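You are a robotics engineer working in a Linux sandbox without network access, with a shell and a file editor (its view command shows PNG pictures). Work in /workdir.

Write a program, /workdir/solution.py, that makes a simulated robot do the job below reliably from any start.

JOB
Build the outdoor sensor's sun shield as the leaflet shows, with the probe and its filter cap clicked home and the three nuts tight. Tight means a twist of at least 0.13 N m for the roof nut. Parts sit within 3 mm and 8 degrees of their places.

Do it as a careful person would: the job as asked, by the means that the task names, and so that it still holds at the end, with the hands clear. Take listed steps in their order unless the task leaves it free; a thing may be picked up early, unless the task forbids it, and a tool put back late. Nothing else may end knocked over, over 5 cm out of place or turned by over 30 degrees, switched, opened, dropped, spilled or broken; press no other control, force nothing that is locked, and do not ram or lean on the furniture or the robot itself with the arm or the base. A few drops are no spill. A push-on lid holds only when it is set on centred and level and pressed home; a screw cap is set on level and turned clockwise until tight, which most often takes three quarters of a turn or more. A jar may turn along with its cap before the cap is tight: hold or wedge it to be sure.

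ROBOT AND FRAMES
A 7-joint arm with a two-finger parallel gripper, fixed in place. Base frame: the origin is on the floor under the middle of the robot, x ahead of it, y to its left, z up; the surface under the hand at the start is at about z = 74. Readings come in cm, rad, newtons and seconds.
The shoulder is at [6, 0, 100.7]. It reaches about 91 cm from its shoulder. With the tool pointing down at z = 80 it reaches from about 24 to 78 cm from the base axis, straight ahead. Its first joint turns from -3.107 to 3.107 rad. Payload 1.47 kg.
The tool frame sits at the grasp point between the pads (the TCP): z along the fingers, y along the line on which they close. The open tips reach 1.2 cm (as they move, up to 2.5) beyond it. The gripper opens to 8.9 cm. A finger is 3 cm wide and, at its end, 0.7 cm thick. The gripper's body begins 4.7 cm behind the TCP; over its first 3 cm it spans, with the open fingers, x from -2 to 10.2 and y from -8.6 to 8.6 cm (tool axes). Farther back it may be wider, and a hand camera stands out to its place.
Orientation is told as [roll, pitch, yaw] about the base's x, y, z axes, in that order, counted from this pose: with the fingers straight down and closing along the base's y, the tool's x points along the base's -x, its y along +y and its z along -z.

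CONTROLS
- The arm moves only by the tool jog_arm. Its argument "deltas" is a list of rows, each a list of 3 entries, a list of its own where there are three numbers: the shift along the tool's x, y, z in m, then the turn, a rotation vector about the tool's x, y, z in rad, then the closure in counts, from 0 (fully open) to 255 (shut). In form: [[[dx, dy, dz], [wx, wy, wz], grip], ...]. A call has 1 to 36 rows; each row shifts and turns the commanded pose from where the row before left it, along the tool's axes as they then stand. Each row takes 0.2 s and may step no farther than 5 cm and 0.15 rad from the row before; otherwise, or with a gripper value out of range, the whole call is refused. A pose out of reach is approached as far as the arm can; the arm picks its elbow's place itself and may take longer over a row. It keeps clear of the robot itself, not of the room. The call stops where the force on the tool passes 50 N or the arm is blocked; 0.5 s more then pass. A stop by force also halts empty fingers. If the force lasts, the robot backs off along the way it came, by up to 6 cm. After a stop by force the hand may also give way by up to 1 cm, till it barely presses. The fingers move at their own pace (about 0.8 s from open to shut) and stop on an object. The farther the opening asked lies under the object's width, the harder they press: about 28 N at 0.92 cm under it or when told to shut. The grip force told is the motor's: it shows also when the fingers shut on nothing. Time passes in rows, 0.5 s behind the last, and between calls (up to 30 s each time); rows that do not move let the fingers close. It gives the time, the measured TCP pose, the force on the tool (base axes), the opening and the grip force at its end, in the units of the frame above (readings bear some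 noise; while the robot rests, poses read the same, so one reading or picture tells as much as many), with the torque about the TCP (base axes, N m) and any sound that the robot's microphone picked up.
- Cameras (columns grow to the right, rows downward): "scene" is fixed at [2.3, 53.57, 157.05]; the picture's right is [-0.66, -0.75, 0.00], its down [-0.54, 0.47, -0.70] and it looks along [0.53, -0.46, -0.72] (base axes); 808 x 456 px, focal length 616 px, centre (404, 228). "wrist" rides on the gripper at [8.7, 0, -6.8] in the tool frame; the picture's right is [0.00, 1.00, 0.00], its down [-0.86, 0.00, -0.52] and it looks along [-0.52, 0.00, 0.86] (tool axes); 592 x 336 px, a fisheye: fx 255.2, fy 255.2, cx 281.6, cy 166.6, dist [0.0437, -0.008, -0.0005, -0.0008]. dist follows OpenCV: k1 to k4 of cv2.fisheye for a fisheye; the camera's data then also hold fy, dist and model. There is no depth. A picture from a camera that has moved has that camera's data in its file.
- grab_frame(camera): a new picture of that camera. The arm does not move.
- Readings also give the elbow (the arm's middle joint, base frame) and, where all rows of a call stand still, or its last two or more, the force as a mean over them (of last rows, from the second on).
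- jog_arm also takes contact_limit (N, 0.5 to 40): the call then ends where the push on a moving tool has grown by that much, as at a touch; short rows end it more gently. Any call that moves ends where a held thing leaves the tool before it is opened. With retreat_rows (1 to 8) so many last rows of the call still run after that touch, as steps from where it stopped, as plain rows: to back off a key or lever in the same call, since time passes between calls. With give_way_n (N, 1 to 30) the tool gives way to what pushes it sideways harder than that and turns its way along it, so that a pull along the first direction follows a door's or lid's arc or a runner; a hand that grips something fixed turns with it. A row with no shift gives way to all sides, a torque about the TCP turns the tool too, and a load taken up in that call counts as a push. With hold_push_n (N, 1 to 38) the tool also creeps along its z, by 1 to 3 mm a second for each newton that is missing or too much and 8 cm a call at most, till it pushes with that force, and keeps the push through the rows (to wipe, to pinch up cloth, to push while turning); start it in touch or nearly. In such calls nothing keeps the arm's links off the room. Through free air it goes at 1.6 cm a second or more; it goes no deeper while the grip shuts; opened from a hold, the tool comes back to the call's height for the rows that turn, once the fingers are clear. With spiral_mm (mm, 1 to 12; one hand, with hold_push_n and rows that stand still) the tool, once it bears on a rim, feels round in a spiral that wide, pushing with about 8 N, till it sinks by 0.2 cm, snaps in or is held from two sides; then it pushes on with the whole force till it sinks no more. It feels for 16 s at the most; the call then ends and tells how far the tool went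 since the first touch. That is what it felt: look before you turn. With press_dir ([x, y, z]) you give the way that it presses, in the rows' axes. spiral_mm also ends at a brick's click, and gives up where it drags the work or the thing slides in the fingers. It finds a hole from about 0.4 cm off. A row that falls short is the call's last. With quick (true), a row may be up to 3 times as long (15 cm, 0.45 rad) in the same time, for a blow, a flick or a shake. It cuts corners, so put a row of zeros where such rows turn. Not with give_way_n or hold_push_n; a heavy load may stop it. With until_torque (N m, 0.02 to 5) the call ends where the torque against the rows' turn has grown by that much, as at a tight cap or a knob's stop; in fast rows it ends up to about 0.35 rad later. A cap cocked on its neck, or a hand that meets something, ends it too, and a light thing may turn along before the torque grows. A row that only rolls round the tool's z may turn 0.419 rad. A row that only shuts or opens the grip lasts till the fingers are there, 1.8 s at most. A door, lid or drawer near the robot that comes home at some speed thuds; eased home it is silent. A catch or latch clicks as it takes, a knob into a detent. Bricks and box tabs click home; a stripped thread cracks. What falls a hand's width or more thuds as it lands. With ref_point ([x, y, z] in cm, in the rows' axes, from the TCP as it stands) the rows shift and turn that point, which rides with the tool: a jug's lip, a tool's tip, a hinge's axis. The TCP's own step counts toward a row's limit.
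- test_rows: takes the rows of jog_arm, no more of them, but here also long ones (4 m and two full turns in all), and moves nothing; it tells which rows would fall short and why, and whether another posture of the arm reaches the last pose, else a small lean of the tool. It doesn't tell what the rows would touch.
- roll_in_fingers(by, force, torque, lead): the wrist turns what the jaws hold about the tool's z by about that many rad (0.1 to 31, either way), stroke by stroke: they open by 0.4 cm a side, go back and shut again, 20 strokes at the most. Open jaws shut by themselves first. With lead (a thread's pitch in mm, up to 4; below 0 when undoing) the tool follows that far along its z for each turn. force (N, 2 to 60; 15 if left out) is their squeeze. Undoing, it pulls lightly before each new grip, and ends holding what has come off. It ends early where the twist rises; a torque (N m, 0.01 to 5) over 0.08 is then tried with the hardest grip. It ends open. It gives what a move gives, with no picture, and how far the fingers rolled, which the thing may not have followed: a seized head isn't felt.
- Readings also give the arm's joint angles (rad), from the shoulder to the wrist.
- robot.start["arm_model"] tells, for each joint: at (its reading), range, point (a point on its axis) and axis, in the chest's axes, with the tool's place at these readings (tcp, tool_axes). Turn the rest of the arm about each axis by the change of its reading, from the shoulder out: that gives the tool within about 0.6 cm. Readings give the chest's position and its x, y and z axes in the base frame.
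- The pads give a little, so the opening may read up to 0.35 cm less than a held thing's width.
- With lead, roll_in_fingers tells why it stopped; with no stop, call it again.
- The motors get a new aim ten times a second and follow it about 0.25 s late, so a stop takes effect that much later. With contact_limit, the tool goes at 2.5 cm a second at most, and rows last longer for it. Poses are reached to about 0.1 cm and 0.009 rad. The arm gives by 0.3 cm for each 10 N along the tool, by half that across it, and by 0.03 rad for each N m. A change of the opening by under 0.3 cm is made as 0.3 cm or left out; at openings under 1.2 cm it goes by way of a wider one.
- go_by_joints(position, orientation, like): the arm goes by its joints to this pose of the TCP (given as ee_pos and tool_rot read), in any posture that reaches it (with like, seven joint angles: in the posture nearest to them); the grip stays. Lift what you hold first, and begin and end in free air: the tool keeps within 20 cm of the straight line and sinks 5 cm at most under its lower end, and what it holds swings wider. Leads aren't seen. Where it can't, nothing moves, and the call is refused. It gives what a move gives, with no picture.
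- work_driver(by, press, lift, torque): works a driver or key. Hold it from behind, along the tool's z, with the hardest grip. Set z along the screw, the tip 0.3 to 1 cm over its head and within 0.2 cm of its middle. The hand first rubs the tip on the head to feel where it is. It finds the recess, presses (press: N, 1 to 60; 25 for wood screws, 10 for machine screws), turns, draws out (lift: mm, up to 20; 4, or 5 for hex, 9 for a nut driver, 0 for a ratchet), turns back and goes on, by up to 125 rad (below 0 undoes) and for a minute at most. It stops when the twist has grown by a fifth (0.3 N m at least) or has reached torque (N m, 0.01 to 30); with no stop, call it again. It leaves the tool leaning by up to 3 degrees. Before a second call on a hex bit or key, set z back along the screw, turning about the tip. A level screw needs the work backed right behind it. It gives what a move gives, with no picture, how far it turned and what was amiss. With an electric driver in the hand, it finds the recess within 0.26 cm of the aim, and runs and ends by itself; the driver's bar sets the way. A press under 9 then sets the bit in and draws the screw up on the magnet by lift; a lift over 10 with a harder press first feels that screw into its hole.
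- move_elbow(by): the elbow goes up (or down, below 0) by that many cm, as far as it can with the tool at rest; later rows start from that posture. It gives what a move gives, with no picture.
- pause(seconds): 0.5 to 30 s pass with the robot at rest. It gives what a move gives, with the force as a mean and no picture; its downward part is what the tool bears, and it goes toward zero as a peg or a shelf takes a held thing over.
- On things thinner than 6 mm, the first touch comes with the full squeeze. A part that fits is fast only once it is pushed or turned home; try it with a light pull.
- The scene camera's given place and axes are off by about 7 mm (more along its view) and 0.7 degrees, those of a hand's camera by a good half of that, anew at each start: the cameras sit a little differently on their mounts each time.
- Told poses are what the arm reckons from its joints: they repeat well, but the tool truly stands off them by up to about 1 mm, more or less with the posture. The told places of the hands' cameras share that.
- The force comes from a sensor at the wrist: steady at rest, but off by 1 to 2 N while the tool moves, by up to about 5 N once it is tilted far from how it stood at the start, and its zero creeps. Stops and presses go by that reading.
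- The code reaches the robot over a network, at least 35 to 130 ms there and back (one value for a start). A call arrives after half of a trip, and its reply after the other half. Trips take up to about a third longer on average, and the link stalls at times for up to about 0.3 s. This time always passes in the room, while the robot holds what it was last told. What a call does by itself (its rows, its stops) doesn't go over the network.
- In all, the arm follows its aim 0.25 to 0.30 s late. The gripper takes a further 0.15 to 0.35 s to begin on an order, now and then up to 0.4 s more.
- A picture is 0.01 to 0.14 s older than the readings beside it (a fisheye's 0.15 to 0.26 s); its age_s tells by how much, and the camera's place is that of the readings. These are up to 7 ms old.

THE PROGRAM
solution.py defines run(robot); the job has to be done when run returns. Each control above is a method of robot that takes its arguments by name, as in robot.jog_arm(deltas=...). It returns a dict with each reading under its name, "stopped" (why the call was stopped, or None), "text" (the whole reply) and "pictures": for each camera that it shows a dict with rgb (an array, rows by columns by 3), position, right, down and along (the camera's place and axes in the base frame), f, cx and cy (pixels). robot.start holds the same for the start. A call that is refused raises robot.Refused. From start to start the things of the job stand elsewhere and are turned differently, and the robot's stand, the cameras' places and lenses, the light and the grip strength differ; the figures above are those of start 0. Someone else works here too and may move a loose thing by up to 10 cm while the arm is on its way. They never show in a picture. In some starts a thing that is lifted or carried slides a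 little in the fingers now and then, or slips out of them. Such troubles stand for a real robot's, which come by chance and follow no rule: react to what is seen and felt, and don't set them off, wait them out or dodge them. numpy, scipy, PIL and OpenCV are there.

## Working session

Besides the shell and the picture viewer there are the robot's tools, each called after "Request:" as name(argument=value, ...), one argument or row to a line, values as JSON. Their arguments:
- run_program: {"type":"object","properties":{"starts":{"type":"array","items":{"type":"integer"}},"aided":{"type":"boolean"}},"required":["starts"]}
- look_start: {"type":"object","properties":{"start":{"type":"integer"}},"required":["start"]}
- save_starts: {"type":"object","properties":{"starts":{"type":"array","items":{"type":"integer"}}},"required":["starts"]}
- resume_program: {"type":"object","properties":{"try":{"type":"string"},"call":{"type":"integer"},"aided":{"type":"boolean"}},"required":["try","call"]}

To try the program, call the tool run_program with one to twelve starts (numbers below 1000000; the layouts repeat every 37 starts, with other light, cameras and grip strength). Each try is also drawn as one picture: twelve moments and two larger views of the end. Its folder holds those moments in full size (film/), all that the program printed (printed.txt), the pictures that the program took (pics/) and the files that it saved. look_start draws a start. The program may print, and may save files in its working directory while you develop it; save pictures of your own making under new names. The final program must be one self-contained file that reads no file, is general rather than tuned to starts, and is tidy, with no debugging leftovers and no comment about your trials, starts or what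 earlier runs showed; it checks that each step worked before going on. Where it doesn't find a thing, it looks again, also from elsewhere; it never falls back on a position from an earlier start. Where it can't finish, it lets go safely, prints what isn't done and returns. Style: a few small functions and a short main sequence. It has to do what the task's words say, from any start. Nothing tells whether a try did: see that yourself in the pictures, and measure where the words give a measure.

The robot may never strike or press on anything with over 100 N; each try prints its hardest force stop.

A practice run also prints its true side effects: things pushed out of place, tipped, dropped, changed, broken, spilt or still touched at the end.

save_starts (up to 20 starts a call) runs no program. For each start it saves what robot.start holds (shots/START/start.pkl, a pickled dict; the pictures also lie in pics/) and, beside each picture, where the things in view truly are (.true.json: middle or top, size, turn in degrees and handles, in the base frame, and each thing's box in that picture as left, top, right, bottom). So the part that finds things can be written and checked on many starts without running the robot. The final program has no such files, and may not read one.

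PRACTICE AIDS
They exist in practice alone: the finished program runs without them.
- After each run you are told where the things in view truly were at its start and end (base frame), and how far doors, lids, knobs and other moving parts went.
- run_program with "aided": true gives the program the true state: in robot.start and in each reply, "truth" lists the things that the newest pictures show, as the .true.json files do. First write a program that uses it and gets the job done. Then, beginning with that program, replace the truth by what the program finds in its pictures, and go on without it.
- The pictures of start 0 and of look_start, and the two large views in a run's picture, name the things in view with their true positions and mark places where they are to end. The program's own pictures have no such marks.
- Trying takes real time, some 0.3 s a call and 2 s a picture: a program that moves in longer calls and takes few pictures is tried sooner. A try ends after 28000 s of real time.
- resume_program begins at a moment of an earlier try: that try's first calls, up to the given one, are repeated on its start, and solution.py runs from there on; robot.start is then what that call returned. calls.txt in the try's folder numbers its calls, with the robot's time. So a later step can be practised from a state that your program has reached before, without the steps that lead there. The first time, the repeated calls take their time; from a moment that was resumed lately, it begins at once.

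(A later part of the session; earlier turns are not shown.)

```bash
cd /workdir; cat src/g_job.py
```

```text
# ---------------------------------------------------------------- the job

SURVEY = ((0, 40, 0), (16, 38, 0), (8, 32, 110), (-8, 32, -110), (-16, 38, 0))
MOUNT_PLAY = np.array([0.4, 0.4, 0.6, 0.008, 0.008, 0.008])
RELEASE, TORQUE = 0.55, 0.17
SEARCHES = ((0.14, 0), (0.24, 45), (0.33, 0))
ENTERED = {'probe': 0.27, 'cap': 0.55}


class Job:
    def __init__(self, robot):
        self.arm, pictures = Arm(robot), robot.start['pictures']
        views = [View(pictures['scene']), View(pictures['wrist'], self.arm.mount, self.arm.pose, self.arm.opening)]
        board = find_board(views, self.arm.pose[:3, 3])
        if board is None:
            board = find_board([View(robot.grab_frame(camera='scene')['pictures']['scene'])], self.arm.pose[:3, 3])
        if board is None:
            raise GiveUp('the board is not to be seen')
        self.bench = Bench(*board)
        self.pilot, self.origin, self.rounds = Pilot(self.arm, self.bench), None, 0

    @property
    def foot(self):
        return self.bench.built[0]

    def survey(self):
        """Pictures of the whole board, each time from other places."""
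        frame, shift = self.bench.frame, (0, -8, 5)[self.rounds % 3]
        self.rounds += 1
        return [self.pilot.view_of(carry(frame, (shift, y, 0)), far, bearing(frame[:3, 0]) + (turn + 4 * shift) * DEG)
                for y, far, turn in SURVEY]

    def look_at_foot(self, unlike=None):
        point = carry(self.foot.pose, (0, 0, 10))
        return self.pilot.view_of(point, 20, bearing(point), unlike)

    def take_stock(self):
        """Looks over the whole board again, and at the foot from near by."""
        bench, close = self.bench, None
        for _ in range(3):
            views = self.survey()
            find_foot(views, bench.built, 14)
            close = self.look_at_foot(close)
            if find_foot([close], bench.built, 3):
                note('stock', self.foot.middle, bearing(self.foot.pose[:3, 0]) / DEG)
                return bench.take_stock(views, bench.frame[:3, 3], 55)
        raise GiveUp('the foot is not to be seen')

    def get_to_know(self):
        """Finds the foot and the parts, and corrects the camera's mount on them: first on the discs' rims alone."""
        arm, bench, built = self.arm, self.bench, [Thing('foot', self.bench.frame.copy())]
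        for _ in range(3):
            views = self.survey()
            bench.see_board(views)
            rims = [rim_of(disc) for disc in find_discs(views, bench.frame[:3, 3], 50, bench)]
            fit(views, [([rim], play(1, 0, 0, 0)) for rim in rims], (), (12, 10, 8, 6, 4, 3), MOUNT_PLAY * 1.5)
            if find_foot(views, built, 30):
                break
        else:
            raise GiveUp('the foot is not to be seen')
        bench.built = built
        level = [disc for disc in find_discs(views, bench.frame[:3, 3], 50, bench) + built if disc.axis[2] > 0.995]
        fit(views, [([disc], play(0.5, 0, 0, 3)) for disc in level], built, (4, 3, 2, 1.5, 1.5), MOUNT_PLAY)
        note('mount', arm.mount * [1, 1, 1, 100, 100, 100])
        above = pose((*self.foot.middle[:2], BOARD + ROD_TOP + 4.5))
        around = [arm.look() for turn in (-110, 0, 110)
                  if self.pilot.travel(above @ hand(bearing(self.foot.middle) + turn * DEG))]
        if len(around) > 1 and self.see_foot(around[1]):
            fit(around, [([self.foot], play(0.3, 0.02, 0.1, 2))], (), (3, 2, 1.5, 1.5), MOUNT_PLAY / 4)
        bench.see_board(views)
        bench.take_stock(views, bench.frame[:3, 3], 55)
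        bench.fixed = find_pegs(views, bench)

    def next_of(self, kind, near, handicap=0):
        """The nearest loose part of this kind; lying, lying low and each failed grasp count as so much farther."""
        def distance(thing):
            failures = sum(apart(failed[:3, 3], thing.middle) < 3.5 for failed in self.bench.failed)
            return apart(thing.middle, near) + handicap * (thing.lying + failures - thing.middle[2] / 3)

        return min((thing for thing in self.bench.loose if thing.kind == kind), key=distance, default=None)

    def find(self, kind):
        """A loose part of this kind, as close pictures show it."""
        bench, pilot = self.bench, self.pilot
        for turn in (0, 1, -1, 2, -2):
            part = self.next_of(kind, self.arm.pose[:3, 3], 100)
            if part:
                views = [pilot.view_of(part.middle, 22 if kind in DISCS else 19, bearing(part.middle) + turn)]
                if kind not in DISCS:
                    views.append(pilot.view_of(part.middle, 19, heading_of(self.arm.pose), views[0]))
                bench.take_stock(views, part.middle, 11)
                seen = self.next_of(kind, part.middle)
                if seen and apart(seen.middle, part.middle) < 3:
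                    self.refit(views, seen)
                    if kind == 'cap' and not part.either_way and abs(seen.axis @ part.axis) > 0.7:
                        seen.point_along(part.axis)
                    return seen, views
                if seen and apart(seen.middle, part.middle) < 11:
                    continue
            self.take_stock()
        raise GiveUp(f'no {kind} is to be seen')

    def refit(self, views, part):
        """Fits a loose part to the pictures and tells whether the last of them shows it there."""
        propped = part.pose[2, 3] > self.bench.surface(part.middle) + 0.15
        spread = play(0.3, 0.05 + 0.25 * propped, 2, 5) if part.kind in DISCS else play(0.2, 0.02, 0.1, 5 * part.lying)
        others = [thing for thing in self.bench.things if apart(thing.middle, part.middle) < 14]
        fit(views, [([part], spread)], others, (4, 3, 2, 1.5))
        note('refit', part.kind, part.middle, agreement(views[-1:], part, others), filling(views[-1], part))
        return agreement(views[-1:], part, others) > 0.3 or part.kind not in DISCS and filling(views[-1], part) > 0.25

    def hover(self, kind):
        """Brings the open fingers over a part of this kind; gives the part and the way to take it."""
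        arm, (part, views) = self.arm, self.find(kind)
        for _ in range(7):
            if kind == 'cap':
                find_mouth(views[-1], part)
            options = [way._replace(cost=way.cost - 0.5 * arm.is_over(way.tool)) for way in grasps(self.bench, part)]
            grasp = next(self.pilot.reachable(options), None)
            if grasp is None:
                self.bench.failed += [part.pose] * 2
                raise Retry('the fingers cannot get at it')
            note('grasp', grasp.cost, grasp.detours, part.either_way, heading_of(grasp.tool) / DEG)
            if abs(arm.opening - grasp.opening) > 0.3:
                arm.grip(grasp.opening)
            if arm.is_over(grasp.tool):
                return part, grasp
            if not self.pilot.travel(grasp.tool, 3.5):
                self.bench.failed.append(grasp.tool)
                continue
            views = [arm.look()]
            if not self.refit(views, part):
                raise Retry('it is not where it was')
        raise Retry('the hand does not get over it')

    def pick(self, kind):
        """Takes a part of this kind; tells whether it is held in the way in which it can be fitted."""
        arm, bench, (part, grasp) = self.arm, self.bench, self.hover(kind)
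        down = arm.slide(raised(grasp.tool, 0.9), 0.5, contact_limit=5) and arm.creep(grasp.tool)
        if down:
            arm.grip(0)
        if not down or abs(arm.opening - grasp.width) > 0.3 + 0.2 * grasp.detours:
            bench.failed.append(grasp.tool)
            arm.grip(grasp.opening)
            arm.rise(4)
            raise Retry('the fingers did not close on it' if down else 'the fingers met something')
        bench.loose.remove(part)
        if kind in ('probe', 'sleeve') and not part.lying:
            bench.fixed.append(Thing('holder' if kind == 'probe' else 'peg', part.pose))
        arm.held, self.origin = as_gripped(part, arm.pose), part.middle
        arm.rise(1.5, 0.5)
        arm.rise(2.5)
        self.see_held(arm.look())
        return not grasp.detours and arm.held.axis[2] < 0

    def see_held(self, view):
        """Measures how the part sits in the fingers, and gives it as it now is in the base frame."""
        arm, kind = self.arm, self.arm.held.kind
        steady, slid = (Thing(kind, arm.pose @ arm.held.pose) for _ in range(2))
        if kind in DISCS:
            snug, loose = play(0.2, 0.1, 1, 3), play(0.3, 0.4, 5, 5)
        else:
            from_above = unit(view.eye - slid.middle)[2] > 0.9
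            snug, loose = play(0.1, 0.02, 0.1, 0), play(0.4, 0.02, 0.1, 0) if from_above else play(0.04, 0.4, 0.1, 0)
        axes = np.kron(np.eye(2), steady.pose[:3, :3]) * snug
        fit([view], [([steady], axes @ axes.T)], (), (4, 3, 2, 1.5, 1.5))
        fit([view], [([slid], loose)], (), (12, 9, 6, 4, 2, 1.5, 1.5))
        part = slid if agreement([view], slid, []) > agreement([view], steady, []) + 0.15 else steady
        note('held', part is slid, *[w for p in (steady, slid) for w in (agreement([view], p, []), (inv(arm.pose @ arm.held.pose) @ p.pose)[:3, 3], np.arccos(min(1, p.axis @ (arm.pose @ arm.held.pose)[:3, 2])) / DEG)])
        if kind == 'cap':
            find_mouth(view, part)
        arm.held.pose = inv(arm.pose) @ part.pose
        return part

    def places_for(self, held, opening):
        """(tool pose, the part at rest) for the best few ways to put the held part down and take it again."""
        bench, reachable = self.bench, self.pilot.reachable
        spots = itertools.islice(bench.free_spots(self.origin, held.radius), 6)
        options = [(cost + rank / 8 + bench.crowding(tool, opening), tool, part)
                   for rank, spot in enumerate(spots) for cost, tool, part in settings(held, spot)]
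        for direct, count in ((True, 4), (False, 14)):
            ways = ((cost + then.cost, tool, part) for cost, tool, part in reachable(options, 6)
                    for then in itertools.islice(reachable(grasps(bench, part, direct)), 1))
            for _, tool, part in sorted(itertools.islice(ways, count), key=lambda way: way[0])[:3]:
                yield tool, part

    def put_down(self):
        """Sets the held part on a free spot, so that it is easier to take next."""
        arm, opening = self.arm, self.arm.opening + 1.2
        for tool, part in self.places_for(arm.held, opening):
            if self.pilot.travel(tool, 2):
                note('put', part.middle, part.axis, heading_of(tool) / DEG, np.arcsin(tool[2, 0]) / DEG)
                if arm.slide(raised(tool, 0.4), 0.5, contact_limit=4):
                    arm.rise(-0.45, 0.12, contact_limit=3)
                arm.grip(opening)
                arm.rise(3)
                return self.bench.loose.append(part)
        raise GiveUp(f'there is no place to put the {arm.held.kind} down')

    def see_foot(self, view, blockers=()):
        """Measures where the foot stands, and tells whether the picture shows it there."""
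        built, before = self.bench.built, self.foot.pose
        level = pose((*before[:2, 3], BOARD), (0, 0, bearing(before[:3, 0]))) @ inv(before)
        share, motion = fit_stack([view], built, level, blockers)
        note('foot', share, (motion @ before)[:3, 3], (motion @ before - before)[:3, 3], turn_of(motion) / DEG)
        if share > 0.33:
            move(built, motion)
        return share > 0.33

    def over(self, seat, height):
        """The tool pose at which the held part is this high over its seat."""
        return raised(self.foot.pose @ seat, height) @ inv(self.arm.held.pose)

    def sight(self):
        """Measures the held part and the foot in one picture."""
        view = self.arm.look()
        if not self.see_foot(view, [self.see_held(view)]):
            raise Retry('the foot is not where it was')

    def approach(self, seat, entry):
        """Brings the held part over its seat, from the best side; gives the seat turned to suit."""
        arm, bench, kind = self.arm, self.bench, self.arm.held.kind
        lowest, clear, options = 0 if kind in ENTERED else entry - 0.8, ROD_TOP + 1.2 - seat[2, 3], []
        probe = bench.built[-1] if kind == 'cap' else None
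        for turn in HEADINGS if kind in ('sleeve', 'nut') else THIRDS:
            tool = self.over(seat @ spin(turn), lowest)
            hidden = bench.hides(carry(tool, arm.held.middle), carry(tool, (8.7, 0, -6.8)))
            awkward = abs(wrap(heading_of(tool) - bearing(self.foot.middle))) / 5
            options.append((bench.crowding(tool, arm.opening, probe) + awkward + hidden, tool, seat @ spin(turn)))
        for cost, tool, seat in itertools.islice(self.pilot.reachable(options, clear - lowest + 5), 3):
            if kind in DISCS:
                tool = min((tool @ pose((-3, side, 0)) for side in (-9, 9)), key=lambda aside: apart(aside[:3, 3], 0))
            if self.pilot.travel(tool, clear - lowest):
                break
        else:
            raise Retry('it cannot be brought to its place')
        note('place', cost, heading_of(arm.pose) / DEG)
        self.sight()
        arm.slide(self.over(seat, clear - 0.2), 1.5)
        if kind in ENTERED:
            if min(bench.gaps(self.over(seat, 0), arm.opening, skip=probe)) < 0.05 or arm.held.axis[2] > 0:
                raise Retry('it sits askew in the fingers')
            if not arm.slide(self.over(seat, entry + 1.2), contact_limit=5):
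                raise Retry('the fingers met the rods')
            self.sight()
        return seat

    def thread_on(self, seat, entry):
        """Brings the held part to its seat and into it, trying ever wider around where it bears on a rim."""
        arm = self.arm
        for spread, turn in SEARCHES:
            seat = self.approach(seat, entry)
            around = spread * toward(heading_of(arm.pose) + (turn + np.array([0, 180, 90, 270])) * DEG)
            for spot in (np.zeros(3), *around):
                arm.creep(pose(spot) @ self.over(seat, entry + 0.3))
                entered = self.enters(seat, entry)
                note('feel', entered, (arm.pose - self.over(seat, entry))[:3, 3])
                if entered:
                    return
                arm.rise(self.over(seat, entry + 0.8)[2, 3] - arm.pose[2, 3], 0.3, contact_limit=6)
        raise Retry('it does not go on')

    def enters(self, seat, entry):
        """Lowers the held part into its seat, or along the rods as far as the hand has room; tells whether it went."""
        arm, kind, rim = self.arm, self.arm.held.kind, self.over(seat, entry)[2, 3]
        if kind == 'nut':
            arm.rise(-1.0, 0.12, contact_limit=3)
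            return self.has_caught()
        if kind in ENTERED:
            if not arm.rise(-1.0, 0.12, contact_limit=7):
                arm.press(10, 0.5)
            return rim - arm.pose[2, 3] > ENTERED[kind]
        tools = (self.over(seat, height) for height in np.arange(0.1, entry - 0.8, 0.1))
        floor = next((tool[2, 3] for tool in tools
                      if min(self.bench.gaps(raised(tool, -0.25), arm.opening + RELEASE)) > 0.02), rim - 0.8)
        if arm.let_down(rim - 0.7, 0.12):
            arm.let_down(floor, 0.4)
        return rim - arm.pose[2, 3] > min(2.0, rim - floor - 0.3)

    def has_caught(self):
        """Gives the nut the start of a turn and pulls lightly, twice; tells whether the thread holds it."""
        arm = self.arm
        axis = pose((arm.pose @ arm.held.pose)[:3, 3])
        arm.slide(axis @ spin(-0.5) @ inv(axis) @ arm.aim)
        return not any(arm.rise(0.6, 0.06, contact_limit=3) for _ in range(2))

    def push_in(self, seat, entry, force):
        """Pushes the held probe or cap into its seat and tells whether it clicked."""
        arm, clicks = self.arm, self.arm.clicks
        self.thread_on(seat, entry)
        if arm.clicks == clicks:
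            arm.press(force, max(arm.pose[2, 3] - self.over(seat, -0.25)[2, 3], 0.3))
        note('pressed', arm.clicks - clicks, (arm.pose - self.over(seat, 0))[:3, 3])
        return arm.clicks > clicks

    def plug_in(self, seat, entry):
        """Clicks the probe home. As it cannot stand by itself, it is held until it clicks or withstands a pull."""
        arm = self.arm
        for _ in range(3):
            clicked = self.push_in(seat, entry, 34)
            if clicked or not arm.rise(1.5, 0.2, contact_limit=6):
                arm.grip(arm.opening + RELEASE)
                return clicked
        raise Retry('it does not click home')

    def cap_on(self, seat, entry):
        """Clicks the cap home: in the fingers or, if that is not enough, with the shut fingers on its top."""
        arm, clicks, opening = self.arm, self.arm.clicks, self.arm.opening + RELEASE
        self.push_in(seat, entry, 20)
        top = carry(self.foot.pose @ seat, (0, 0, arm.held.height))
        arm.grip(opening)
        for _ in range(2):
            if arm.clicks == clicks:
                tool = pinch(top, heading_of(arm.pose), 60, -0.25, -0.9, 0)
                arm.rise(tool[2, 3] + 0.7 - arm.pose[2, 3], 0.5)
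                arm.creep(tool)
                arm.grip(0)
                arm.press(45, 1.3)
                note('ledge', arm.clicks - clicks, (arm.pose - tool)[:3, 3], arm.opening)
                arm.grip(opening)
        return arm.clicks > clicks

    def set_on(self, seat, entry):
        """Lets a part go on the rods, where it only rests; it may also have slipped down on them by itself."""
        arm = self.arm
        try:
            self.thread_on(seat, entry)
        except Retry:
            if arm.held or apart(arm.pose[:3, 3], self.foot.middle) > 6:
                raise
        arm.grip(arm.opening + RELEASE)
        return False

    def screw_on(self, seat, entry):
        """Starts the nut on its rod, runs it down and tells whether the twist rose to the torque."""
        arm = self.arm
        self.thread_on(seat, entry)
        top = carry(arm.pose @ arm.held.pose, (0, 0, arm.held.height))
        arm.grip(arm.opening + RELEASE)
        arm.slide(pinch(top, heading_of(arm.pose), 0, 0, 0.75, 2.0), 0.1)
        for _ in range(6):
            arm.read(arm.robot.roll_in_fingers(by=14, force=15, torque=TORQUE, lead=0.8))
            if 'torque asked for' in str(arm.reply['stopped']):
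                return True
        return False

    def is_seated(self):
        """Backs off and tells whether a picture, if need be a second one, shows the last part in its place."""
        *below, part = built = self.bench.built
        self.arm.rise(6, 1.0, contact_limit=8)
        view = None
        for _ in range(2):
            view = self.look_at_foot(view) if view else self.arm.look()
            if self.see_foot(view) or find_foot([view], built, 3):
                seen = Thing(part.kind, part.pose)
                fit([view], [([seen], play(0.03, 0.5, 1, 1))], below)
                note('placed', seen.kind, agreement([view], seen, below), (inv(part.pose) @ seen.pose)[:3, 3])
                if agreement([view], seen, below) > 0.3 and norm(seen.middle - part.middle) < 0.4:
                    return True
        return False

    def fit_part(self, kind, seat, entry):
        """Fits the held part. It counts as fitted if it was felt to go home or is seen in its place."""
        way = {'probe': self.plug_in, 'cap': self.cap_on, 'nut': self.screw_on}.get(kind, self.set_on)
        home = way(seat, entry)
        self.bench.built.append(Thing(kind, self.foot.pose @ seat))
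        if not self.is_seated() and not home:
            self.bench.built.pop()
            raise Retry('it is not in its place')
        if kind in ('cap', 'nut') and not home:
            raise GiveUp(f'the {kind} does not go home')

    def build(self, kind, seat, entry):
        unsure = False
        for _ in range(12):
            try:
                if self.arm.held:
                    self.put_down()
                if unsure:
                    self.take_stock()
                unsure = False
                if self.pick(kind):
                    return self.fit_part(kind, seat, entry)
            except Retry as trouble:
                print(f'{kind}: {trouble}; looking again')
                unsure = True
        raise GiveUp(f'the {kind} could not be fitted')

    def withdraw(self):
        """Puts down what is still in the fingers and takes the hand clear of everything."""
        with contextlib.suppress(Retry, GiveUp, self.arm.robot.Refused):
            if self.arm.held:
                self.put_down()
            self.arm.rise(max(BOARD + ROD_TOP + 10 - self.arm.pose[2, 3], 0), contact_limit=8)


def leaflet():
    """The leaflet's steps: each part, its seat on the foot, and how far over the seat it starts to enter."""
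    def on_rods(kind, height):
        return [(kind, pose((x, y, height)), ROD_TOP - height) for x, y, _ in ROD_CIRCLE * toward(THIRDS)]

    steps = [('probe', pose((0, 0, 2.0)), 1.0), ('cap', pose((0, 0, 7.0)), 1.2)]
    for kind, height in zip(['ring'] * 6 + ['shut louvre'], 1.8 + 1.6 * np.arange(7)):
        steps.append((kind, pose((0, 0, height)), ROD_TOP - height))
    return steps + on_rods('sleeve', 13.0) + [('roof', pose((0, 0, 14.0)), 1.0)] + on_rods('nut', 15.2)


def run(robot):
    steps, job = leaflet(), None
    try:
        job = Job(robot)
        job.get_to_know()
        while steps:
            job.build(*steps[0])
            steps.pop(0)
        print('The sun shield is built.')
    except (GiveUp, robot.Refused) as trouble:
        print(f'Stopped, as {trouble}. Not fitted:', ', '.join(kind for kind, _, _ in steps))
    if job:
        job.withdraw()


def note(*words):
    pass
```

```bash
cd /workdir; ls runs/029_start55 | head -30; ls runs/029_start55/pics | wc -l; head -c 1500 runs/029_start55/calls.txt; echo; cat runs/029_start55/log.txt | cut -c1-220 | tail -80
```

```text
calls.txt
film
film.png
log.txt
pics
printed.txt
rec00.pkl
rec01.pkl
solution.py
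state00_c16_t63.1.pkl
102
1 5.5 s go_by_joints
2 5.5 s grab_frame
3 7.8 s go_by_joints
4 8.0 s grab_frame
5 11.1 s go_by_joints
6 11.2 s grab_frame
7 16.0 s go_by_joints
8 16.1 s grab_frame
9 19.7 s go_by_joints
10 19.8 s grab_frame
11 45.1 s go_by_joints
12 45.2 s grab_frame
13 48.3 s go_by_joints
14 48.4 s grab_frame
15 51.4 s go_by_joints
16 51.5 s grab_frame
17 63.1 s jog_arm
18 64.5 s jog_arm
19 67.5 s go_by_joints
20 69.3 s jog_arm
21 69.4 s grab_frame
22 72.8 s go_by_joints
23 72.9 s grab_frame
24 75.8 s jog_arm
25 78.2 s jog_arm
26 80.3 s go_by_joints
27 82.4 s go_by_joints
28 91.5 s jog_arm
29 91.6 s grab_frame
30 93.5 s jog_arm
31 94.6 s jog_arm
32 95.6 s jog_arm
33 96.4 s jog_arm
34 97.2 s jog_arm
35 98.1 s jog_arm
36 99.3 s jog_arm
37 100.8 s jog_arm
38 101.8 s jog_arm
39 101.9 s grab_frame
40 103.5 s jog_arm
41 105.2 s go_by_joints
42 108.3 s jog_arm
43 108.4 s grab_frame
44 109.5 s jog_arm
45 113.2 s jog_arm
46 115.7 s jog_arm
47 118.7 s go_by_joints
48 118.8 s grab_frame
49 120.9 s go_by_joints
50 121.0 s grab_frame
51 125.0 s go_by_joints
52 125.1 s grab_frame
53 129.9 s go_by_joints
54 130.0 s grab_frame
55 133.2 s go_by_joints
56 133.3 s grab_frame
57 143.0 s go_by_joints
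58 143.1 s grab_frame
59 154.5 s go_by_joints
60 154.6 s grab_frame
61 156.9 s go_by_joints
62 157.0 s grab_frame
63 160.9 s go_by_joints
64 161.0 s grab_frame
65 166.6 s go_by_joints
66 166.7 s grab_frame
67 170.8 s go_by_joints
68 170.9 s grab_frame
69 179.8 s go_by_joints
70 179.9 s grab_frame
71 191.9 s go_by_jo
   > disc ring 0.84 [ 54.23 -29.91  76.32]
   > disc ring 0.84 [67.38 23.8  76.32]
   > disc ring 0.82 [53.91 10.02 76.32]
   > disc shut louvre 0.81 [ 67.57 -43.67  76.32]
   > disc ring 0.79 [ 54.07 -43.67  76.32]
   > disc ring 0.77 [53.94 23.7  76.32]
   > disc roof 0.67 [ 67.59 -29.86  76.26]
#83 go_ travel<view_of<survey<take_stock t227 134030 [59.89, -13.0, 105.49] F [-0.4, 0.0, -0.2] w 0.0  
#84 pic view_of<survey<take_stock<find
#85 go_ travel<view_of<survey<take_stock t229 134039 [59.21, 3.22, 103.66] F [-0.2, 0.3, -0.1] w 0.0  
#86 pic view_of<survey<take_stock<find
#87 go_ travel<view_of<survey<take_stock t234 134055 [55.57, 0.79, 98.01] F [-0.1, 0.1, 0.1] w 0.0  
#88 pic view_of<survey<take_stock<find
#89 go_ travel<view_of<survey<take_stock t238 134111 [52.84, -19.71, 98.04] F [-0.1, 0.0, 0.0] w 0.0  
#90 pic view_of<survey<take_stock<find
#91 go_ travel<view_of<survey<take_stock t242 134123 [59.31, -28.6, 103.62] F [-0.3, -0.1, 0.1] w 0.0  
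#92 pic view_of<survey<take_stock<find
#93 go_ travel<view_of<look_at_foot<take_stock t251 134201 [55.45, -9.7, 96.84] F [-0.4, -0.2, 0.5] w 0.0  
#94 pic view_of<look_at_foot<take_stock<find
   > stock [56.95 -9.89 76.58] 0.34
   > disc shut louvre 0.86 [ 67.64 -43.46  76.31]
   > disc ring 0.86 [ 54.09 -29.9   76.31]
   > disc ring 0.86 [67.43 10.14 76.32]
   > disc ring 0.84 [ 54.06 -43.65  76.32]
   > disc ring 0.82 [53.96 10.08 76.32]
   > disc ring 0.81 [67.38 23.85 76.32]
   > disc ring 0.78 [53.9  23.76 76.32]
   > disc roof 0.7 [ 67.51 -29.88  76.26]
#95 go_ travel<view_of<survey<take_stock t264 134252 [63.24, -11.73, 105.65] F [-0.4, -0.1, -0.2] w 0.0  
#96 pic view_of<survey<take_stock<find
#97 go_ travel<view_of<survey<take_stock t265 134259 [63.15, 4.3, 103.6] F [-0.2, 0.5, -0.1] w 0.0  
#98 pic view_of<survey<take_stock<find
#99 go_ travel<view_of<survey<take_stock t268 134310 [66.16, 0.23, 98.0] F [-0.2, 0.1, 0.0] w 0.0  
#100 pic view_of<survey<take_stock<find
#101 go_ travel<view_of<survey<take_stock t274 134330 [66.59, -20.4, 98.06] F [-0.1, 0.2, 0.1] w 0.0  
#102 pic view_of<survey<take_stock<find
#103 go_ travel<view_of<survey<take_stock t278 134345 [63.27, -27.74, 103.63] F [-0.2, 0.2, -0.4] w 0.0  
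#104 pic view_of<survey<take_stock<find
#105 go_ travel<view_of<look_at_foot<take_stock t287 134420 [55.57, -9.66, 96.88] F [0.0, 0.3, 0.4] w 0.0  
#106 pic view_of<look_at_foot<take_stock<find
   > stock [56.97 -9.85 76.56] 0.33
   > disc ring 0.89 [67.44 10.03 76.32]
   > disc ring 0.82 [ 54.12 -29.75  76.31]
   > disc ring 0.81 [ 54.15 -43.61  76.32]
   > disc ring 0.81 [67.34 23.94 76.32]
   > disc ring 0.77 [53.87 23.85 76.32]
   > disc shut louvre 0.76 [ 67.58 -43.62  76.32]
   > disc ring 0.75 [54.04  9.99 76.32]
   > disc roof 0.66 [ 67.55 -29.93  76.26]
#107 go_ travel<view_of<survey<take_stock t301 134514 [65.82, -4.96, 105.53] F [-0.3, 0.2, 0.0] w 0.0  
#108 pic view_of<survey<take_stock<find
#109 go_ travel<view_of<survey<take_stock t304 134527 [67.22, 3.62, 103.63] F [-0.4, -0.1, 0.0] w 0.0  
#110 pic view_of<survey<take_stock<find
#111 go_ travel<view_of<survey<take_stock t308 134541 [61.97, 0.7, 98.09] F [0.1, 0.2, 0.2] w 0.0  
#112 pic view_of<survey<take_stock<find
#113 go_ travel<view_of<survey<take_stock t313 134558 [62.11, -20.65, 98.03] F [-0.4, 0.1, -0.3] w 0.0  
#114 pic view_of<survey<take_stock<find
#115 go_ travel<view_of<survey<take_stock t317 134611 [57.91, -25.96, 103.66] F [-0.3, 0.0, -0.4] w 0.0  
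#116 pic view_of<survey<take_stock<find
#117 go_ travel<view_of<look_at_foot<take_stock t329 134657 [55.57, -9.81, 96.8] F [-0.1, -0.1, 0.1] w 0.0  
#118 pic view_of<look_at_foot<take_stock<find
   > stock [56.96 -9.94 76.57] 0.18
   > disc ring 0.88 [67.44 10.05 76.33]
   > disc ring 0.85 [ 54.14 -29.94  76.32]
   > disc ring 0.83 [67.31 23.79 76.32]
   > disc shut louvre 0.81 [ 67.56 -43.65  76.32]
   > disc ring 0.81 [53.91 10.02 76.32]
   > disc ring 0.8 [ 54.07 -43.67  76.32]
   > disc ring 0.77 [53.87 23.7  76.32]
   > disc roof 0.65 [ 67.57 -29.87  76.26]
Traceback (most recent call last):
  File "solution.py", line 70, in run
    job.build(*step)
    ~~~~~~~~~^^^^^^^
  File "sol.py", line 1499, in build
  File "sol.py", line 1255, in pick
  File "sol.py", line 1231, in hover
  File "sol.py", line 1218, in find
sol.GiveUp: no probe is to be seen
```

```bash
cd /workdir; cat dev/h.py; cat dev/mk.py; cat dev/rp.py; cat dev/faults.py; cat dev/mont.py
```

```text
import sys,glob,pickle,types,os,time
sys.path[:0]=['/workdir/dev','/workdir']
def build():
    src=''.join(open(f).read() for f in sorted(glob.glob('/workdir/src/[a-z]_*.py'))); t='/workdir/dev/sol%d.tmp'%os.getpid(); open(t,'w').write(src); os.replace(t,'/workdir/dev/sol.py')
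build()
from sol import *
from mont import mont
np.set_printoptions(suppress=True,linewidth=170,precision=3)
def old(f,mount):
    d=pickle.load(open('/workdir/runs/'+f+'.pkl','rb')); T=np.eye(4)
    if 'R' in d: T[:3,:3]=d['R']; T[:3,3]=d['p']
    else: T[:3,:3]=np.column_stack([d['right'],d['down'],d['along']]); T=View(d).told@inv(CAM)
    v=View(d,mount,T,d.get('width',8.89)); v.truth=d.get('truth'); return v
CAM=pose((8.7,0,-6.8)); CAM[:3,:3]=np.array([[0,1,0],[-.8555,0,-.5179],[-.5179,0,.8555]]).T
def draw(v,things,at=None,half=60,scale=4,blockers=(),reach=1.5):
    im=np.uint8(v.rgb[:,:,::-1]); 
    if at is None: o=np.zeros(2,int)
    else:
        o=np.round(v.project(np.array(at,float))).astype(int)-half; im=cv2.copyMakeBorder(im,*[600]*4,0)[o[1]+600:o[1]+600+2*half,o[0]+600:o[0]+600+2*half]
    im=cv2.resize(im,None,fx=scale,fy=scale,interpolation=cv2.INTER_CUBIC)
    for t in things:
        P,uv,n,_=v.outline(t,[*things,*blockers]); e,c=v.find_edges(uv,n,reach)
        for p,ee,cc in zip((uv-o+.5)*scale-.5,e,c):
            cv2.circle(im,(int(round(p[0])),int(round(p[1]))),1 if scale>2 else 0,(0,0,255) if cc<.3 else (0,255,0) if abs(ee)<.5 else (0,200,255),-1)
    return im
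def show(t): return '%s %s yaw %.1f axis %s'%(t.kind,t.pose[:3,3],bearing(t.pose[:3,0])/DEG,t.axis)
def dims(V,things,blockers,reach=2):
    """per-circle (radius,height) refinement over several things of one kind"""
    R={}
    for d in things:
      for v in V:
        for j,pc in enumerate(d.pieces):
            P,uv,n,pull=v.outline(d,blockers,[pc]); e,c=v.find_edges(uv,n,reach); L=carry(inv(d.pose),P)-pc.at; r=np.hypot(L[:,0],L[:,1]); out=unit(L*[1,1,0])@d.pose[:3,:3].T
            C=[*zip(pc.radii,pc.heights),(pc.bore,pc.heights[-1]),(pc.bore,pc.heights[0])]
            for k in range(len(P)):
                key=[(rr,hh) for rr,hh in C if abs(r[k]-rr)<1e-3 and abs(L[k,2]-hh)<1e-4] or [(round(r[k],2),-1)]
                R.setdefault((j>0,)+key[0],[]).append((pull[k]@out[k],pull[k]@d.axis,e[k],c[k]))
    for k,x in sorted(R.items()):
        x=np.array(x); w=x[:,3].copy()
        for it in range(6):
            s=np.linalg.solve((x[:,:2].T*w)@x[:,:2]+np.eye(2),(x[:,:2].T*w)@x[:,2]); w=x[:,3]/(1+((x[:,2]-x[:,:2]@s)/.5)**2)
        print('  ',d.kind,np.array(k[1:]),'->',k[1:]+s,'n',len(x),'clear %.2f'%x[:,3].mean(),'mad %.2f'%np.median(np.abs(x[:,2]-x[:,:2]@s)))
from rec import load
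def views_of(run,mount=None):
    """wrist views of a recorded run, with .n (call number) and .truth"""
    R=load(run); mount=np.zeros(6) if mount is None else mount; V=[]; last=None; truth=[]
    for n,(name,k,o) in enumerate(R):
        if isinstance(o,str): continue
        if 'ee_pos' in o: last=o
        for t in o.get('truth',[]):
            if not any(u['name']==t['name'] and norm(np.subtract(u['centre'],t['centre']))<.3 for u in truth): truth.append(t)
        if name in('start','grab_frame') and 'wrist' in o['pictures']:
            T=pose(last['ee_pos'],Rotation.from_euler('xyz',last['tool_rot']).as_rotvec())@hand(np.pi)
            v=View(o['pictures']['wrist'],mount,T,last['width']); v.n=n; V.append(v)
    return V,View(R[0][2]['pictures']['scene']),truth
NAMES={'shield foot':'foot','louvre ring':'ring','shut louvre':'shut louvre','shield roof':'roof','sensor probe':'probe','filter cap':'cap','roof sleeve':'sleeve','roof nut':'nut'}
def versus(things,truth):
    out=[]
    for t in things:
        c=[u for u in truth if NAMES.get(u['name'])==t.kind]
        m=carry(t.pose,(0,0,max(p.heights[-1] for p in t.pieces)/2))
        u=min(c,key=lambda u:norm(m-u['centre'])) if c else None
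        if u is None or norm(m-u['centre'])>1.5: out.append('%s?%s'%(t.kind,m.round(1))); continue
        s='%s%s'%(t.kind[:2],(10*(m-u['centre'])).round().astype(int))
        if t.kind in DISCS: s+='%+.0f'%(wrap(bearing(t.pose[:3,0])-(u['yaw']+90)*DEG,120*DEG)/DEG)
        tilt=np.arccos(np.clip(t.axis[2],-1,1))/DEG
        if tilt>3 or u['tilt']: s+=' T%.0f/%.0f'%(tilt,u['tilt'])
        out.append(s)
    return ' '.join(out)
class Replay:
    """feeds recorded replies back in order"""
    class Refused(Exception): pass
    def __init__(s,run,at=0): s.R=load(run); s.start=s.R[0][2]; s.n=at
    def __getattr__(s,name):
        def call(**k):
            s.n+=1; nm,_,o=s.R[s.n]; assert nm==name,(s.n,nm,name)
            if isinstance(o,str): raise s.Refused(o)
            return o
        return call
def state(run,k):
    return pickle.load(open(glob.glob('/workdir/runs/%s/state%02d_*'%(run,k))[0],'rb'))
def at_call(run,n,mount):
    """the wrist view of call n and the truth that came with it"""
    R=load(run); last=[o for _,_,o in R[:n+1] if not isinstance(o,str) and 'ee_pos' in o][-1]; o=R[n][2]
    T=pose(last['ee_pos'],Rotation.from_euler('xyz',last['tool_rot']).as_rotvec())@hand(np.pi)
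    return View(o['pictures']['wrist'],mount,T,last['width']),o.get('truth',[])
def pics(run,what,step=None):
    """call numbers of the pictures taken by a function, within a step"""
    out=[]; k=-1
    for l in open('/workdir/runs/%s/log.txt'%run):
        if l.startswith('== step'): k=int(l.split()[2])
        w=l.split()
        if len(w)>2 and w[1]=='pic' and w[2].startswith(what) and step in(None,k): out.append(int(w[0][1:]))
    return out
def flat(v,c,a,lu=1.8,lw=1.3):
    """picture laid on the plane through a part's axis, with mm ticks"""
    c=np.array(c,float); s=unit(np.cross(a,v.eye-c)); u=np.arange(-lu,lu,.01); w=np.arange(-lw,lw,.01)
    g=c+u[None,:,None]*a+w[:,None,None]*s
    im=np.uint8(np.clip(cv2.remap(v.rgb,np.float32(v.project(g)),None,cv2.INTER_CUBIC)/255,0,1)**.7*255)[:,:,::-1].copy()
    for k in range(0,len(u),10): cv2.line(im,(k,0),(k,14 if (k-round(lu*100))%50==0 else 6),(0,255,255))
    for k in range(0,len(w),10): cv2.line(im,(0,k),(14 if (k-round(lw*100))%50==0 else 6,k),(0,255,255))
    return im
def sightings(name,runs,far=24):
    out=[]
    for run in runs:
        m=state(run,0)[0].arm.mount; R=load(run); last=None
        for n,(a,b,o) in enumerate(R):
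            if isinstance(o,str): continue
            if 'ee_pos' in o: last=o
            if a=='grab_frame' and 'wrist' in o['pictures']:
                T=pose(last['ee_pos'],Rotation.from_euler('xyz',last['tool_rot']).as_rotvec())@hand(np.pi); v=View(o['pictures']['wrist'],m,T,last['width']); v.n=n; v.run=run
                out+=[(v,t) for t in o.get('truth',[]) if t['name']==name and norm(v.eye-t['centre'])<far]
    return out
"""mk.py final|logged : writes solution.py (self-contained either way)"""
import sys,re,glob,shutil
src=''.join(open(f).read() for f in sorted(glob.glob('/workdir/src/[a-z]_*.py')))
n=1+max(int(p.split('/')[-1][:3]) for p in glob.glob('/workdir/runs/[0-9]*')); open('/workdir/old/sol%03d.py'%n,'w').write(src); open('/workdir/dev/sol.py','w').write(src)
if sys.argv[1]=='final':
    out=src[:src.index('\n\ndef note(')]; out=re.sub(r'; note\(.*','',out); out=re.sub(r'(?m)^ *note\(.*\n','',out); assert 'note(' not in out
else:
    main=open('/workdir/dev/main.py').read()
    main=main.replace("sys.path.insert(0,'/workdir/dev')\nimport sol\n","import types\nsol=sys.modules['sol']=types.ModuleType('sol'); exec(compile(SRC,'sol.py','exec'),sol.__dict__)\n").replace('from rec import Rec\n',open('/workdir/dev/rec.py').read()+'\n')
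    main=main.replace("json.load(open('/workdir/dev/cfg.json'))",sys.argv[2])
    import pickle
    ids={tuple(pickle.load(open(f,'rb'))['ee_pos']):int(f.split('/')[-2])%37 for f in glob.glob('/workdir/shots/*/start.pkl')}
    out='SRC=%r\nIDS=%r\n'%(src,ids)+main+open('/workdir/dev/faults.py').read()
compile(out,'solution.py','exec'); open('/workdir/solution.py','w').write(out); print('run',n,len(out.split('\n')),'lines, longest',max(map(len,out.split('\n'))))
"""rp.until(run, call, code): replays a run with the code that made it up to a call; caches and gives (job, step). Pickled classes resolve to the CURRENT sol."""
import sys,pickle,importlib.util,os,subprocess,glob
sys.path.insert(0,'/workdir/dev')
from rec import load
def snap(run,calls):
    spec=importlib.util.spec_from_file_location('sol','/workdir/old/sol%s.py'%run[:3]); sol=importlib.util.module_from_spec(spec); sys.modules['sol']=sol; spec.loader.exec_module(sol)
    class Stop(BaseException): pass
    R=load(run); sts=sorted(glob.glob('/workdir/runs/%s/state*'%run)); calls=sorted(calls)
    class Replay:
        class Refused(Exception): pass
        def __init__(s): s.start=R[0][2]; s.n=0
        def __getattr__(s,name):
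            def call(**k):
                if s.n in calls: save(s.n)
                if s.n>=calls[-1]: raise Stop
                s.n+=1; nm,_,o=R[s.n]; assert nm==name,(s.n,nm,name)
                if isinstance(o,str): raise s.Refused(o)
                return o
            return call
    def save(n):
        job.arm.robot=None; pickle.dump((job,k),open('/workdir/data/%s_%d.pkl'%(run,n),'wb')); job.arm.robot=r
    r=Replay(); sol.print=lambda *a:None
    job,k,r.n,_=[s for s in (pickle.load(open(f,'rb')) for f in sts) if s[2]<=calls[0]][-1]; job.arm.robot=r; first=k
    try:
        for k,st in list(enumerate(sol.leaflet()))[first:]:
            if k>first: job.arm.rise(0)
            job.build(*st)
    except Stop: pass
    except Exception as e: print(run,r.n,repr(e)); save(r.n)
def at(run,*calls):
    """job states just before the call after each of these calls"""
    need=[c for c in calls if not os.path.exists('/workdir/data/%s_%d.pkl'%(run,c))]
    if need: subprocess.run([sys.executable,__file__,run,*map(str,need)])
    out=[pickle.load(open('/workdir/data/%s_%d.pkl'%(run,c),'rb'))[0] for c in calls]
    return out if len(out)>1 else out[0]
if __name__=='__main__': snap(sys.argv[1],list(map(int,sys.argv[2:])))

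class Done(Exception): pass
def stop(job,robot,rng): raise Done
def truths(job,robot,kinds,near=None,r=99):
    robot.log('   T',[(t['name'][-6:],t['centre'],t['yaw'],t['tilt']) for t in robot.truth or [] if any(k in t['name'] for k in kinds) and (near is None or apart(t['centre'],near)<r)])
def lay_beside(job,robot,rng):
    """lays the sleeves and nuts against the foot"""
    arm,bench,foot=job.arm,job.bench,job.foot; orig=job.next_of; angles=list(rng.permutation(6)*60*DEG+rng.uniform(0,1))
    for kind in ['sleeve','nut']*2:
        keep=[t for t in bench.loose if t.kind==kind and (apart(t.middle,foot.middle)<9.5 or t.lying)]
        def nxt(kind,near,handicap=0): return min((t for t in bench.loose if t.kind==kind and (not handicap or apart(t.middle,foot.middle)>9.5 and not t.lying)),key=lambda t:apart(t.middle,near),default=None)
        if not nxt(kind,foot.middle,1): continue
        job.next_of=nxt
        try:
            job.pick(kind); a=angles.pop(); opts=[]; want=rng.choice([0,45,-45,90,-90,135,-135,180]); up=upright_lean(arm.held)
            for rel,h in itertools.product(range(-135,181,45),np.arange(.1,2.2,.3)):
                tool=hand(a+np.pi+rel*DEG,60*DEG); p=Thing(kind,tool@arm.held.pose); s=p.skin()
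                d=5.95-((s-p.middle)@toward(a)).min(); tool=pose((*(foot.middle+d*toward(a)-p.middle)[:2],BOARD+h-s[:,2].min()))@tool
                opts.append((bench.crowding(tool,arm.opening+.6)*.1+h/2+abs(wrap((rel-want)*DEG)),tool))
            for _,tool in itertools.islice(job.pilot.reachable(opts),5):
                if job.pilot.travel(tool,2):
                    arm.slide(tool,.5,contact_limit=4); p=Thing(kind,arm.pose@arm.held.pose); arm.grip(arm.opening+.6); arm.rise(4)
                    bench.loose.append(resting(kind,(*p.middle[:2],BOARD),np.pi/2,a)); break
            else: job.put_down()
        except Retry as e: robot.log('   X',e); job.take_stock()
        finally: del job.next_of
    job.take_stock(); truths(job,robot,['nut','sleeve']); robot.log('   X laid',[(t.kind,round(float(apart(t.middle,foot.middle)),1),bool(t.lying)) for t in bench.loose if t.kind in('nut','sleeve')])
def tow_virtual(job,robot,rng):
    arm,bench,foot=job.arm,job.bench,job.foot; steps=leaflet()
    for kind,n in (('sleeve',9),('nut',13)):
        bench.built[1:]=[Thing(k,foot.pose@s) for k,s,_ in steps[:n]]
        def nxt(kind,near,handicap=0): return min((t for t in bench.loose if t.kind==kind and (not handicap or apart(t.middle,foot.middle)<9.5)),key=lambda t:apart(t.middle,near),default=None)
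        job.next_of=nxt; job.take_stock=lambda: bench.take_stock(job.survey(),bench.frame[:3,3],55)
        for _ in range(6):
            if not nxt(kind,foot.middle,1): break
            try:
                robot.log('   X tow',kind); direct=job.pick(kind); robot.log('   X picked',direct,arm.opening); truths(job,robot,[kind],arm.pose[:3,3],6); job.put_down(); job.pilot.view_of(bench.loose[-1].middle,19,0); truths(job,robot,[kind],bench.loose[-1].middle,5)
            except (Retry,GiveUp) as e:
                robot.log('   X',e)
                if arm.held: job.put_down()
def drop_disc(job,robot,rng,where):
    arm,bench,foot=job.arm,job.bench,job.foot; u=rng.uniform
    others=[t for t in bench.loose if t.kind in DISCS and apart(t.middle,0)<72]
    spot={'nuts':carry(foot.pose,(u(-7,1),u(-14,-11),0)),'sleeves':carry(foot.pose,(u(-6,5),u(11,14),0)),'edge':carry(foot.pose,(u(-14,-8),rng.choice([-1,1])*u(10,30),0)),
          'table':carry(foot.pose,(u(-22,-16),u(-25,25),0)),'disc':others[rng.integers(len(others))].middle+u(2,9)*toward(u(0,6.3)) if others else foot.middle-(20,0,0),'foot':foot.middle+u(9.5,11)*toward(rng.choice([0,np.pi])+u(-.3,.3)+bearing(foot.middle))}[where]
    for h in (u(5,9),18):
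        tool=pose((*spot[:2],BOARD+h+2))@hand(bearing(spot))
        if job.pilot.room(tool)>1.5 and job.pilot.travel(tool): break
    robot.log('   X drop',arm.held.kind,where,arm.pose[:3,3]); arm.grip(arm.opening+1.5); arm.rise(3); return spot
def disc_data(job,robot,rng):
    arm,bench=job.arm,job.bench; spots=[]
    for kind,where in zip(rng.permutation(['ring','ring','ring','roof','shut louvre']),rng.permutation(['nuts','sleeves','disc','edge',rng.choice(['table','foot','disc'])])):
        def nxt(kind,near,handicap=0): return min((t for t in bench.loose if t.kind==kind and (not handicap or all(apart(t.middle,s)>11 for s in spots))),key=lambda t:apart(t.middle,near),default=None)
        job.next_of=nxt
        if not nxt(kind,job.foot.middle,1): continue
        try: job.pick(str(kind)); spots.append(drop_disc(job,robot,rng,where))
        except (Retry,GiveUp) as e: robot.log('   X',e)
    del job.next_of; robot.log('   X survey'); job.survey(); job.look_at_foot()
    for s in spots:
        robot.log('   X close',s); s=np.r_[s[:2],BOARD+2]; job.pilot.view_of(s,22,bearing(s))
        c=min((t['centre'] for t in robot.truth if 'louvre' in t['name'] or t['name']=='shield roof'),key=lambda c:apart(c,s))
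        if job.pilot.travel(pose(np.add(c,(0,0,6.5)))@hand(bearing(s)+rng.uniform(-1,1))): arm.look()
    job.arm.robot=None; pickle.dump((job,0,robot.n,0),open('end.pkl','wb')); job.arm.robot=robot
def let_slip(job,robot,kind,spot,height):
    """takes a part, carries it until its lower end is at this height over the spot, and opens"""
    arm=job.arm
    try:
        job.pick(kind); low=carry(arm.pose,arm.held.skin())[:,2].min(); mid=carry(arm.pose,arm.held.middle)
        for up in (0,2,5,10):
            tool=pose((*(spot-mid)[:2],height+up-low))@arm.pose
            if job.pilot.room(tool)>.8 and job.pilot.travel(tool): break
        robot.log('   X slip',kind,arm.pose[:3,3],'from axis %.1f'%apart(spot,job.foot.middle)); arm.grip(arm.opening+1.2); arm.rise(3)
    except Retry as e:
        robot.log('   X',e)
        if arm.held: job.put_down()
    job.take_stock(); truths(job,robot,[kind.split()[-1]]); robot.log('   X sees',[(t.middle,bool(t.lying)) for t in job.bench.loose if t.kind==kind])
def deck(job,robot,rng,kind): let_slip(job,robot,kind,job.foot.middle+rng.uniform(.5,3)*toward(rng.uniform(0,6.3)),BOARD+ROD_TOP+1.2+1.7*(len(job.bench.built)>14))
def beside(job,robot,rng,kind):
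    p=job.next_of(kind,job.arm.pose[:3,3],100); let_slip(job,robot,kind,job.foot.middle+unit((p.middle-job.foot.middle)*(1,1,0))*(rng.uniform(6.5,9) if kind not in DISCS else rng.uniform(10,16)),BOARD+rng.uniform(6,18))
def midway(job,robot,rng,kind):
    p=job.next_of(kind,job.arm.pose[:3,3],100); let_slip(job,robot,kind,p.middle+(job.foot.middle-p.middle)*rng.uniform(0,.4),BOARD+rng.uniform(8,20))
def verify(job,robot,rng,kind):
    arm=job.arm
    for nut in job.bench.built[-3:]:
        top=carry(nut.pose,(0,0,nut.height)); arm.grip(2.9)
        tool=next(job.pilot.reachable([(job.bench.crowding(t,2.9,nut)+abs(wrap(h-bearing(top)))/5,t) for h in HEADINGS for t in [pinch(top,h,0,0,.75,2.0)]]))[1]
        if not job.pilot.travel(tool,3): continue
        arm.look(); truths(job,robot,['nut','foot'],top,4); arm.slide(raised(tool,.9),.5,contact_limit=5); arm.creep(tool); arm.grip(0); rest=arm.load[5]; h0=heading_of(arm.pose); out=[]
        for _ in range(14):
            arm.slide(about(arm.aim[:3,3],(0,0,-.012))@arm.aim); out.append((round(float(wrap(h0-heading_of(arm.pose))),3),round(float(arm.load[5]-rest),3)))
            if abs(arm.load[5]-rest)>.14: break
        robot.log('   X verify',arm.opening,out); arm.grip(2.9); arm.rise(4); arm.look(); truths(job,robot,['nut','foot'],top,4)
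import sys,pickle,cv2,numpy as np
def load(f):
    if f.endswith('.pkl'): return pickle.load(open(f,'rb'))['rgb'][:,:,::-1].copy()
    return cv2.imread(f)
def mont(ims,cols,scale=1,out='/workdir/v/m.png',names=None):
    ims=[cv2.resize(i,None,fx=scale,fy=scale,interpolation=cv2.INTER_CUBIC) for i in ims]
    h=max(i.shape[0] for i in ims); w=max(i.shape[1] for i in ims)
    rows=-(-len(ims)//cols); M=np.zeros((rows*h,cols*w,3),np.uint8)
    for k,i in enumerate(ims):
        y,x=k//cols*h,k%cols*w; M[y:y+i.shape[0],x:x+i.shape[1]]=i
        if names: cv2.putText(M,str(names[k]),(x+4,y+14),0,0.5,(0,255,255),1)
    cv2.imwrite(out,M)
if __name__=='__main__':
    cols=int(sys.argv[1]); sc=float(sys.argv[2]); fs=sys.argv[3:]
    mont([load(f) for f in fs],cols,sc,names=[f.split('/')[-1] for f in fs])
```

```bash
cd /workdir; for s in 55 37 44; do echo == $s; grep -nE '!!|Error|GiveUp|thud|crack|leant|   X|   T|== step' runs/029_start$s/log.txt | cut -c1-260; done; sed -n '/#38 /,/#50 /p' runs/029_start55/log.txt | cut -c1-200; ls runs/029_start55/pics | head -8; cat runs/029_start55/printed.txt | tail -5
```

```text
== 55
47:== step 0 probe cpu 34
85:   !! probe: it slipped out of the fingers; looking again
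221:sol.GiveUp: no probe is to be seen
== 37
47:== step 0 probe cpu 40
77:   X slip probe [62.47 -7.44 90.81] from axis 10.5
78:#41 jog follow<grip t116 133314 [62.46, -7.44, 90.8] F [0.8, 2.8, -0.2] w 2.56  {'heard': 'thud'}
102:   T [(' probe', [64.5, -7.3, 78.1], -104.0, 0)]
103:   X sees []
217:sol.GiveUp: no probe is to be seen
== 44
47:== step 0 probe cpu 42
115:   T [('d foot', [61.0, -19.5, 82.9], 0), (' probe', [61.0, -19.5, 80.1], 0)]
117:== step 1 cap cpu 48
152:   X slip cap [ 76.54 -20.84  96.63] from axis 15.3
153:#97 jog follow<grip t210 134054 [76.56, -20.83, 96.68] F [0.2, 0.1, 0.4] w 2.81  {'heard': 'thud'}
176:   T []
177:   X sees []
291:sol.GiveUp: no cap is to be seen
#38 jog follow<pick t102 133224 [65.07, -20.52, 83.8] F [-0.7, 0.4, -0.7] w 1.4  
#39 pic pick<build<run<<module>
   > held False 0.5 [-0.02 -0.05 -0.  ] 0.01 0.51 [-0.04 -0.05 -0.  ] 0.01
#40 jog follow<travel<approach t104 133232 [65.03, -20.51, 89.8] F [-0.6, 0.4, -0.2] w 1.4  
#41 go_ travel<approach<thread_on<push_in t105 133241 [54.95, -9.82, 102.72] F [-0.6, -0.1, -0.5] w 1.4  
#42 jog follow<travel<approach t108 133254 [55.01, -9.83, 96.69] F [-0.6, 0.1, -0.3] w 1.4  
   > place 1.43 0.34
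#43 pic sight<approach<thread_on<push_in
   > held False 0.48 [ 0.   -0.02 -0.  ] 0.02 0.48 [ 0.   -0.02 -0.  ] 0.02
   > foot 0.83 [ 57.01 -10.07  74.99] [ 0.03 -0.17 -0.1 ] [-0.14  0.04 -0.  ]
#44 jog follow<approach<thread_on t110 133301 [54.99, -10.02, 96.38] F [-0.4, 0.3, -0.8] w 1.4  
#45 jog follow<approach<thread_on t113 133317 [55.03, -10.01, 88.39] F [-0.6, 0.4, -0.4] w 0.0 stopped in row 5: the held thing left the tool; the commanded pose is  
   !! probe: it slipped out of the fingers; looking again
#46 jog follow<travel<view_of t116 133324 [54.98, -10.09, 103.39] F [-0.9, 0.5, -0.3] w 0.0  
#47 go_ travel<view_of<survey<take_stock t119 133334 [59.81, -12.95, 105.59] F [-0.2, 0.2, 0.2] w 0.0  
#48 pic view_of<survey<take_stock<build
#49 go_ travel<view_of<survey<take_stock t121 133343 [59.16, 3.24, 103.63] F [-0.7, -0.1, 0.1] w 0.0  
#50 pic view_of<survey<take_stock<build
000_scene.json
000_scene.png
000_wrist.json
000_wrist.png
003_wrist.json
003_wrist.png
005_wrist.json
005_wrist.png
probe: it slipped out of the fingers; looking again
sol.GiveUp: no probe is to be seen
```

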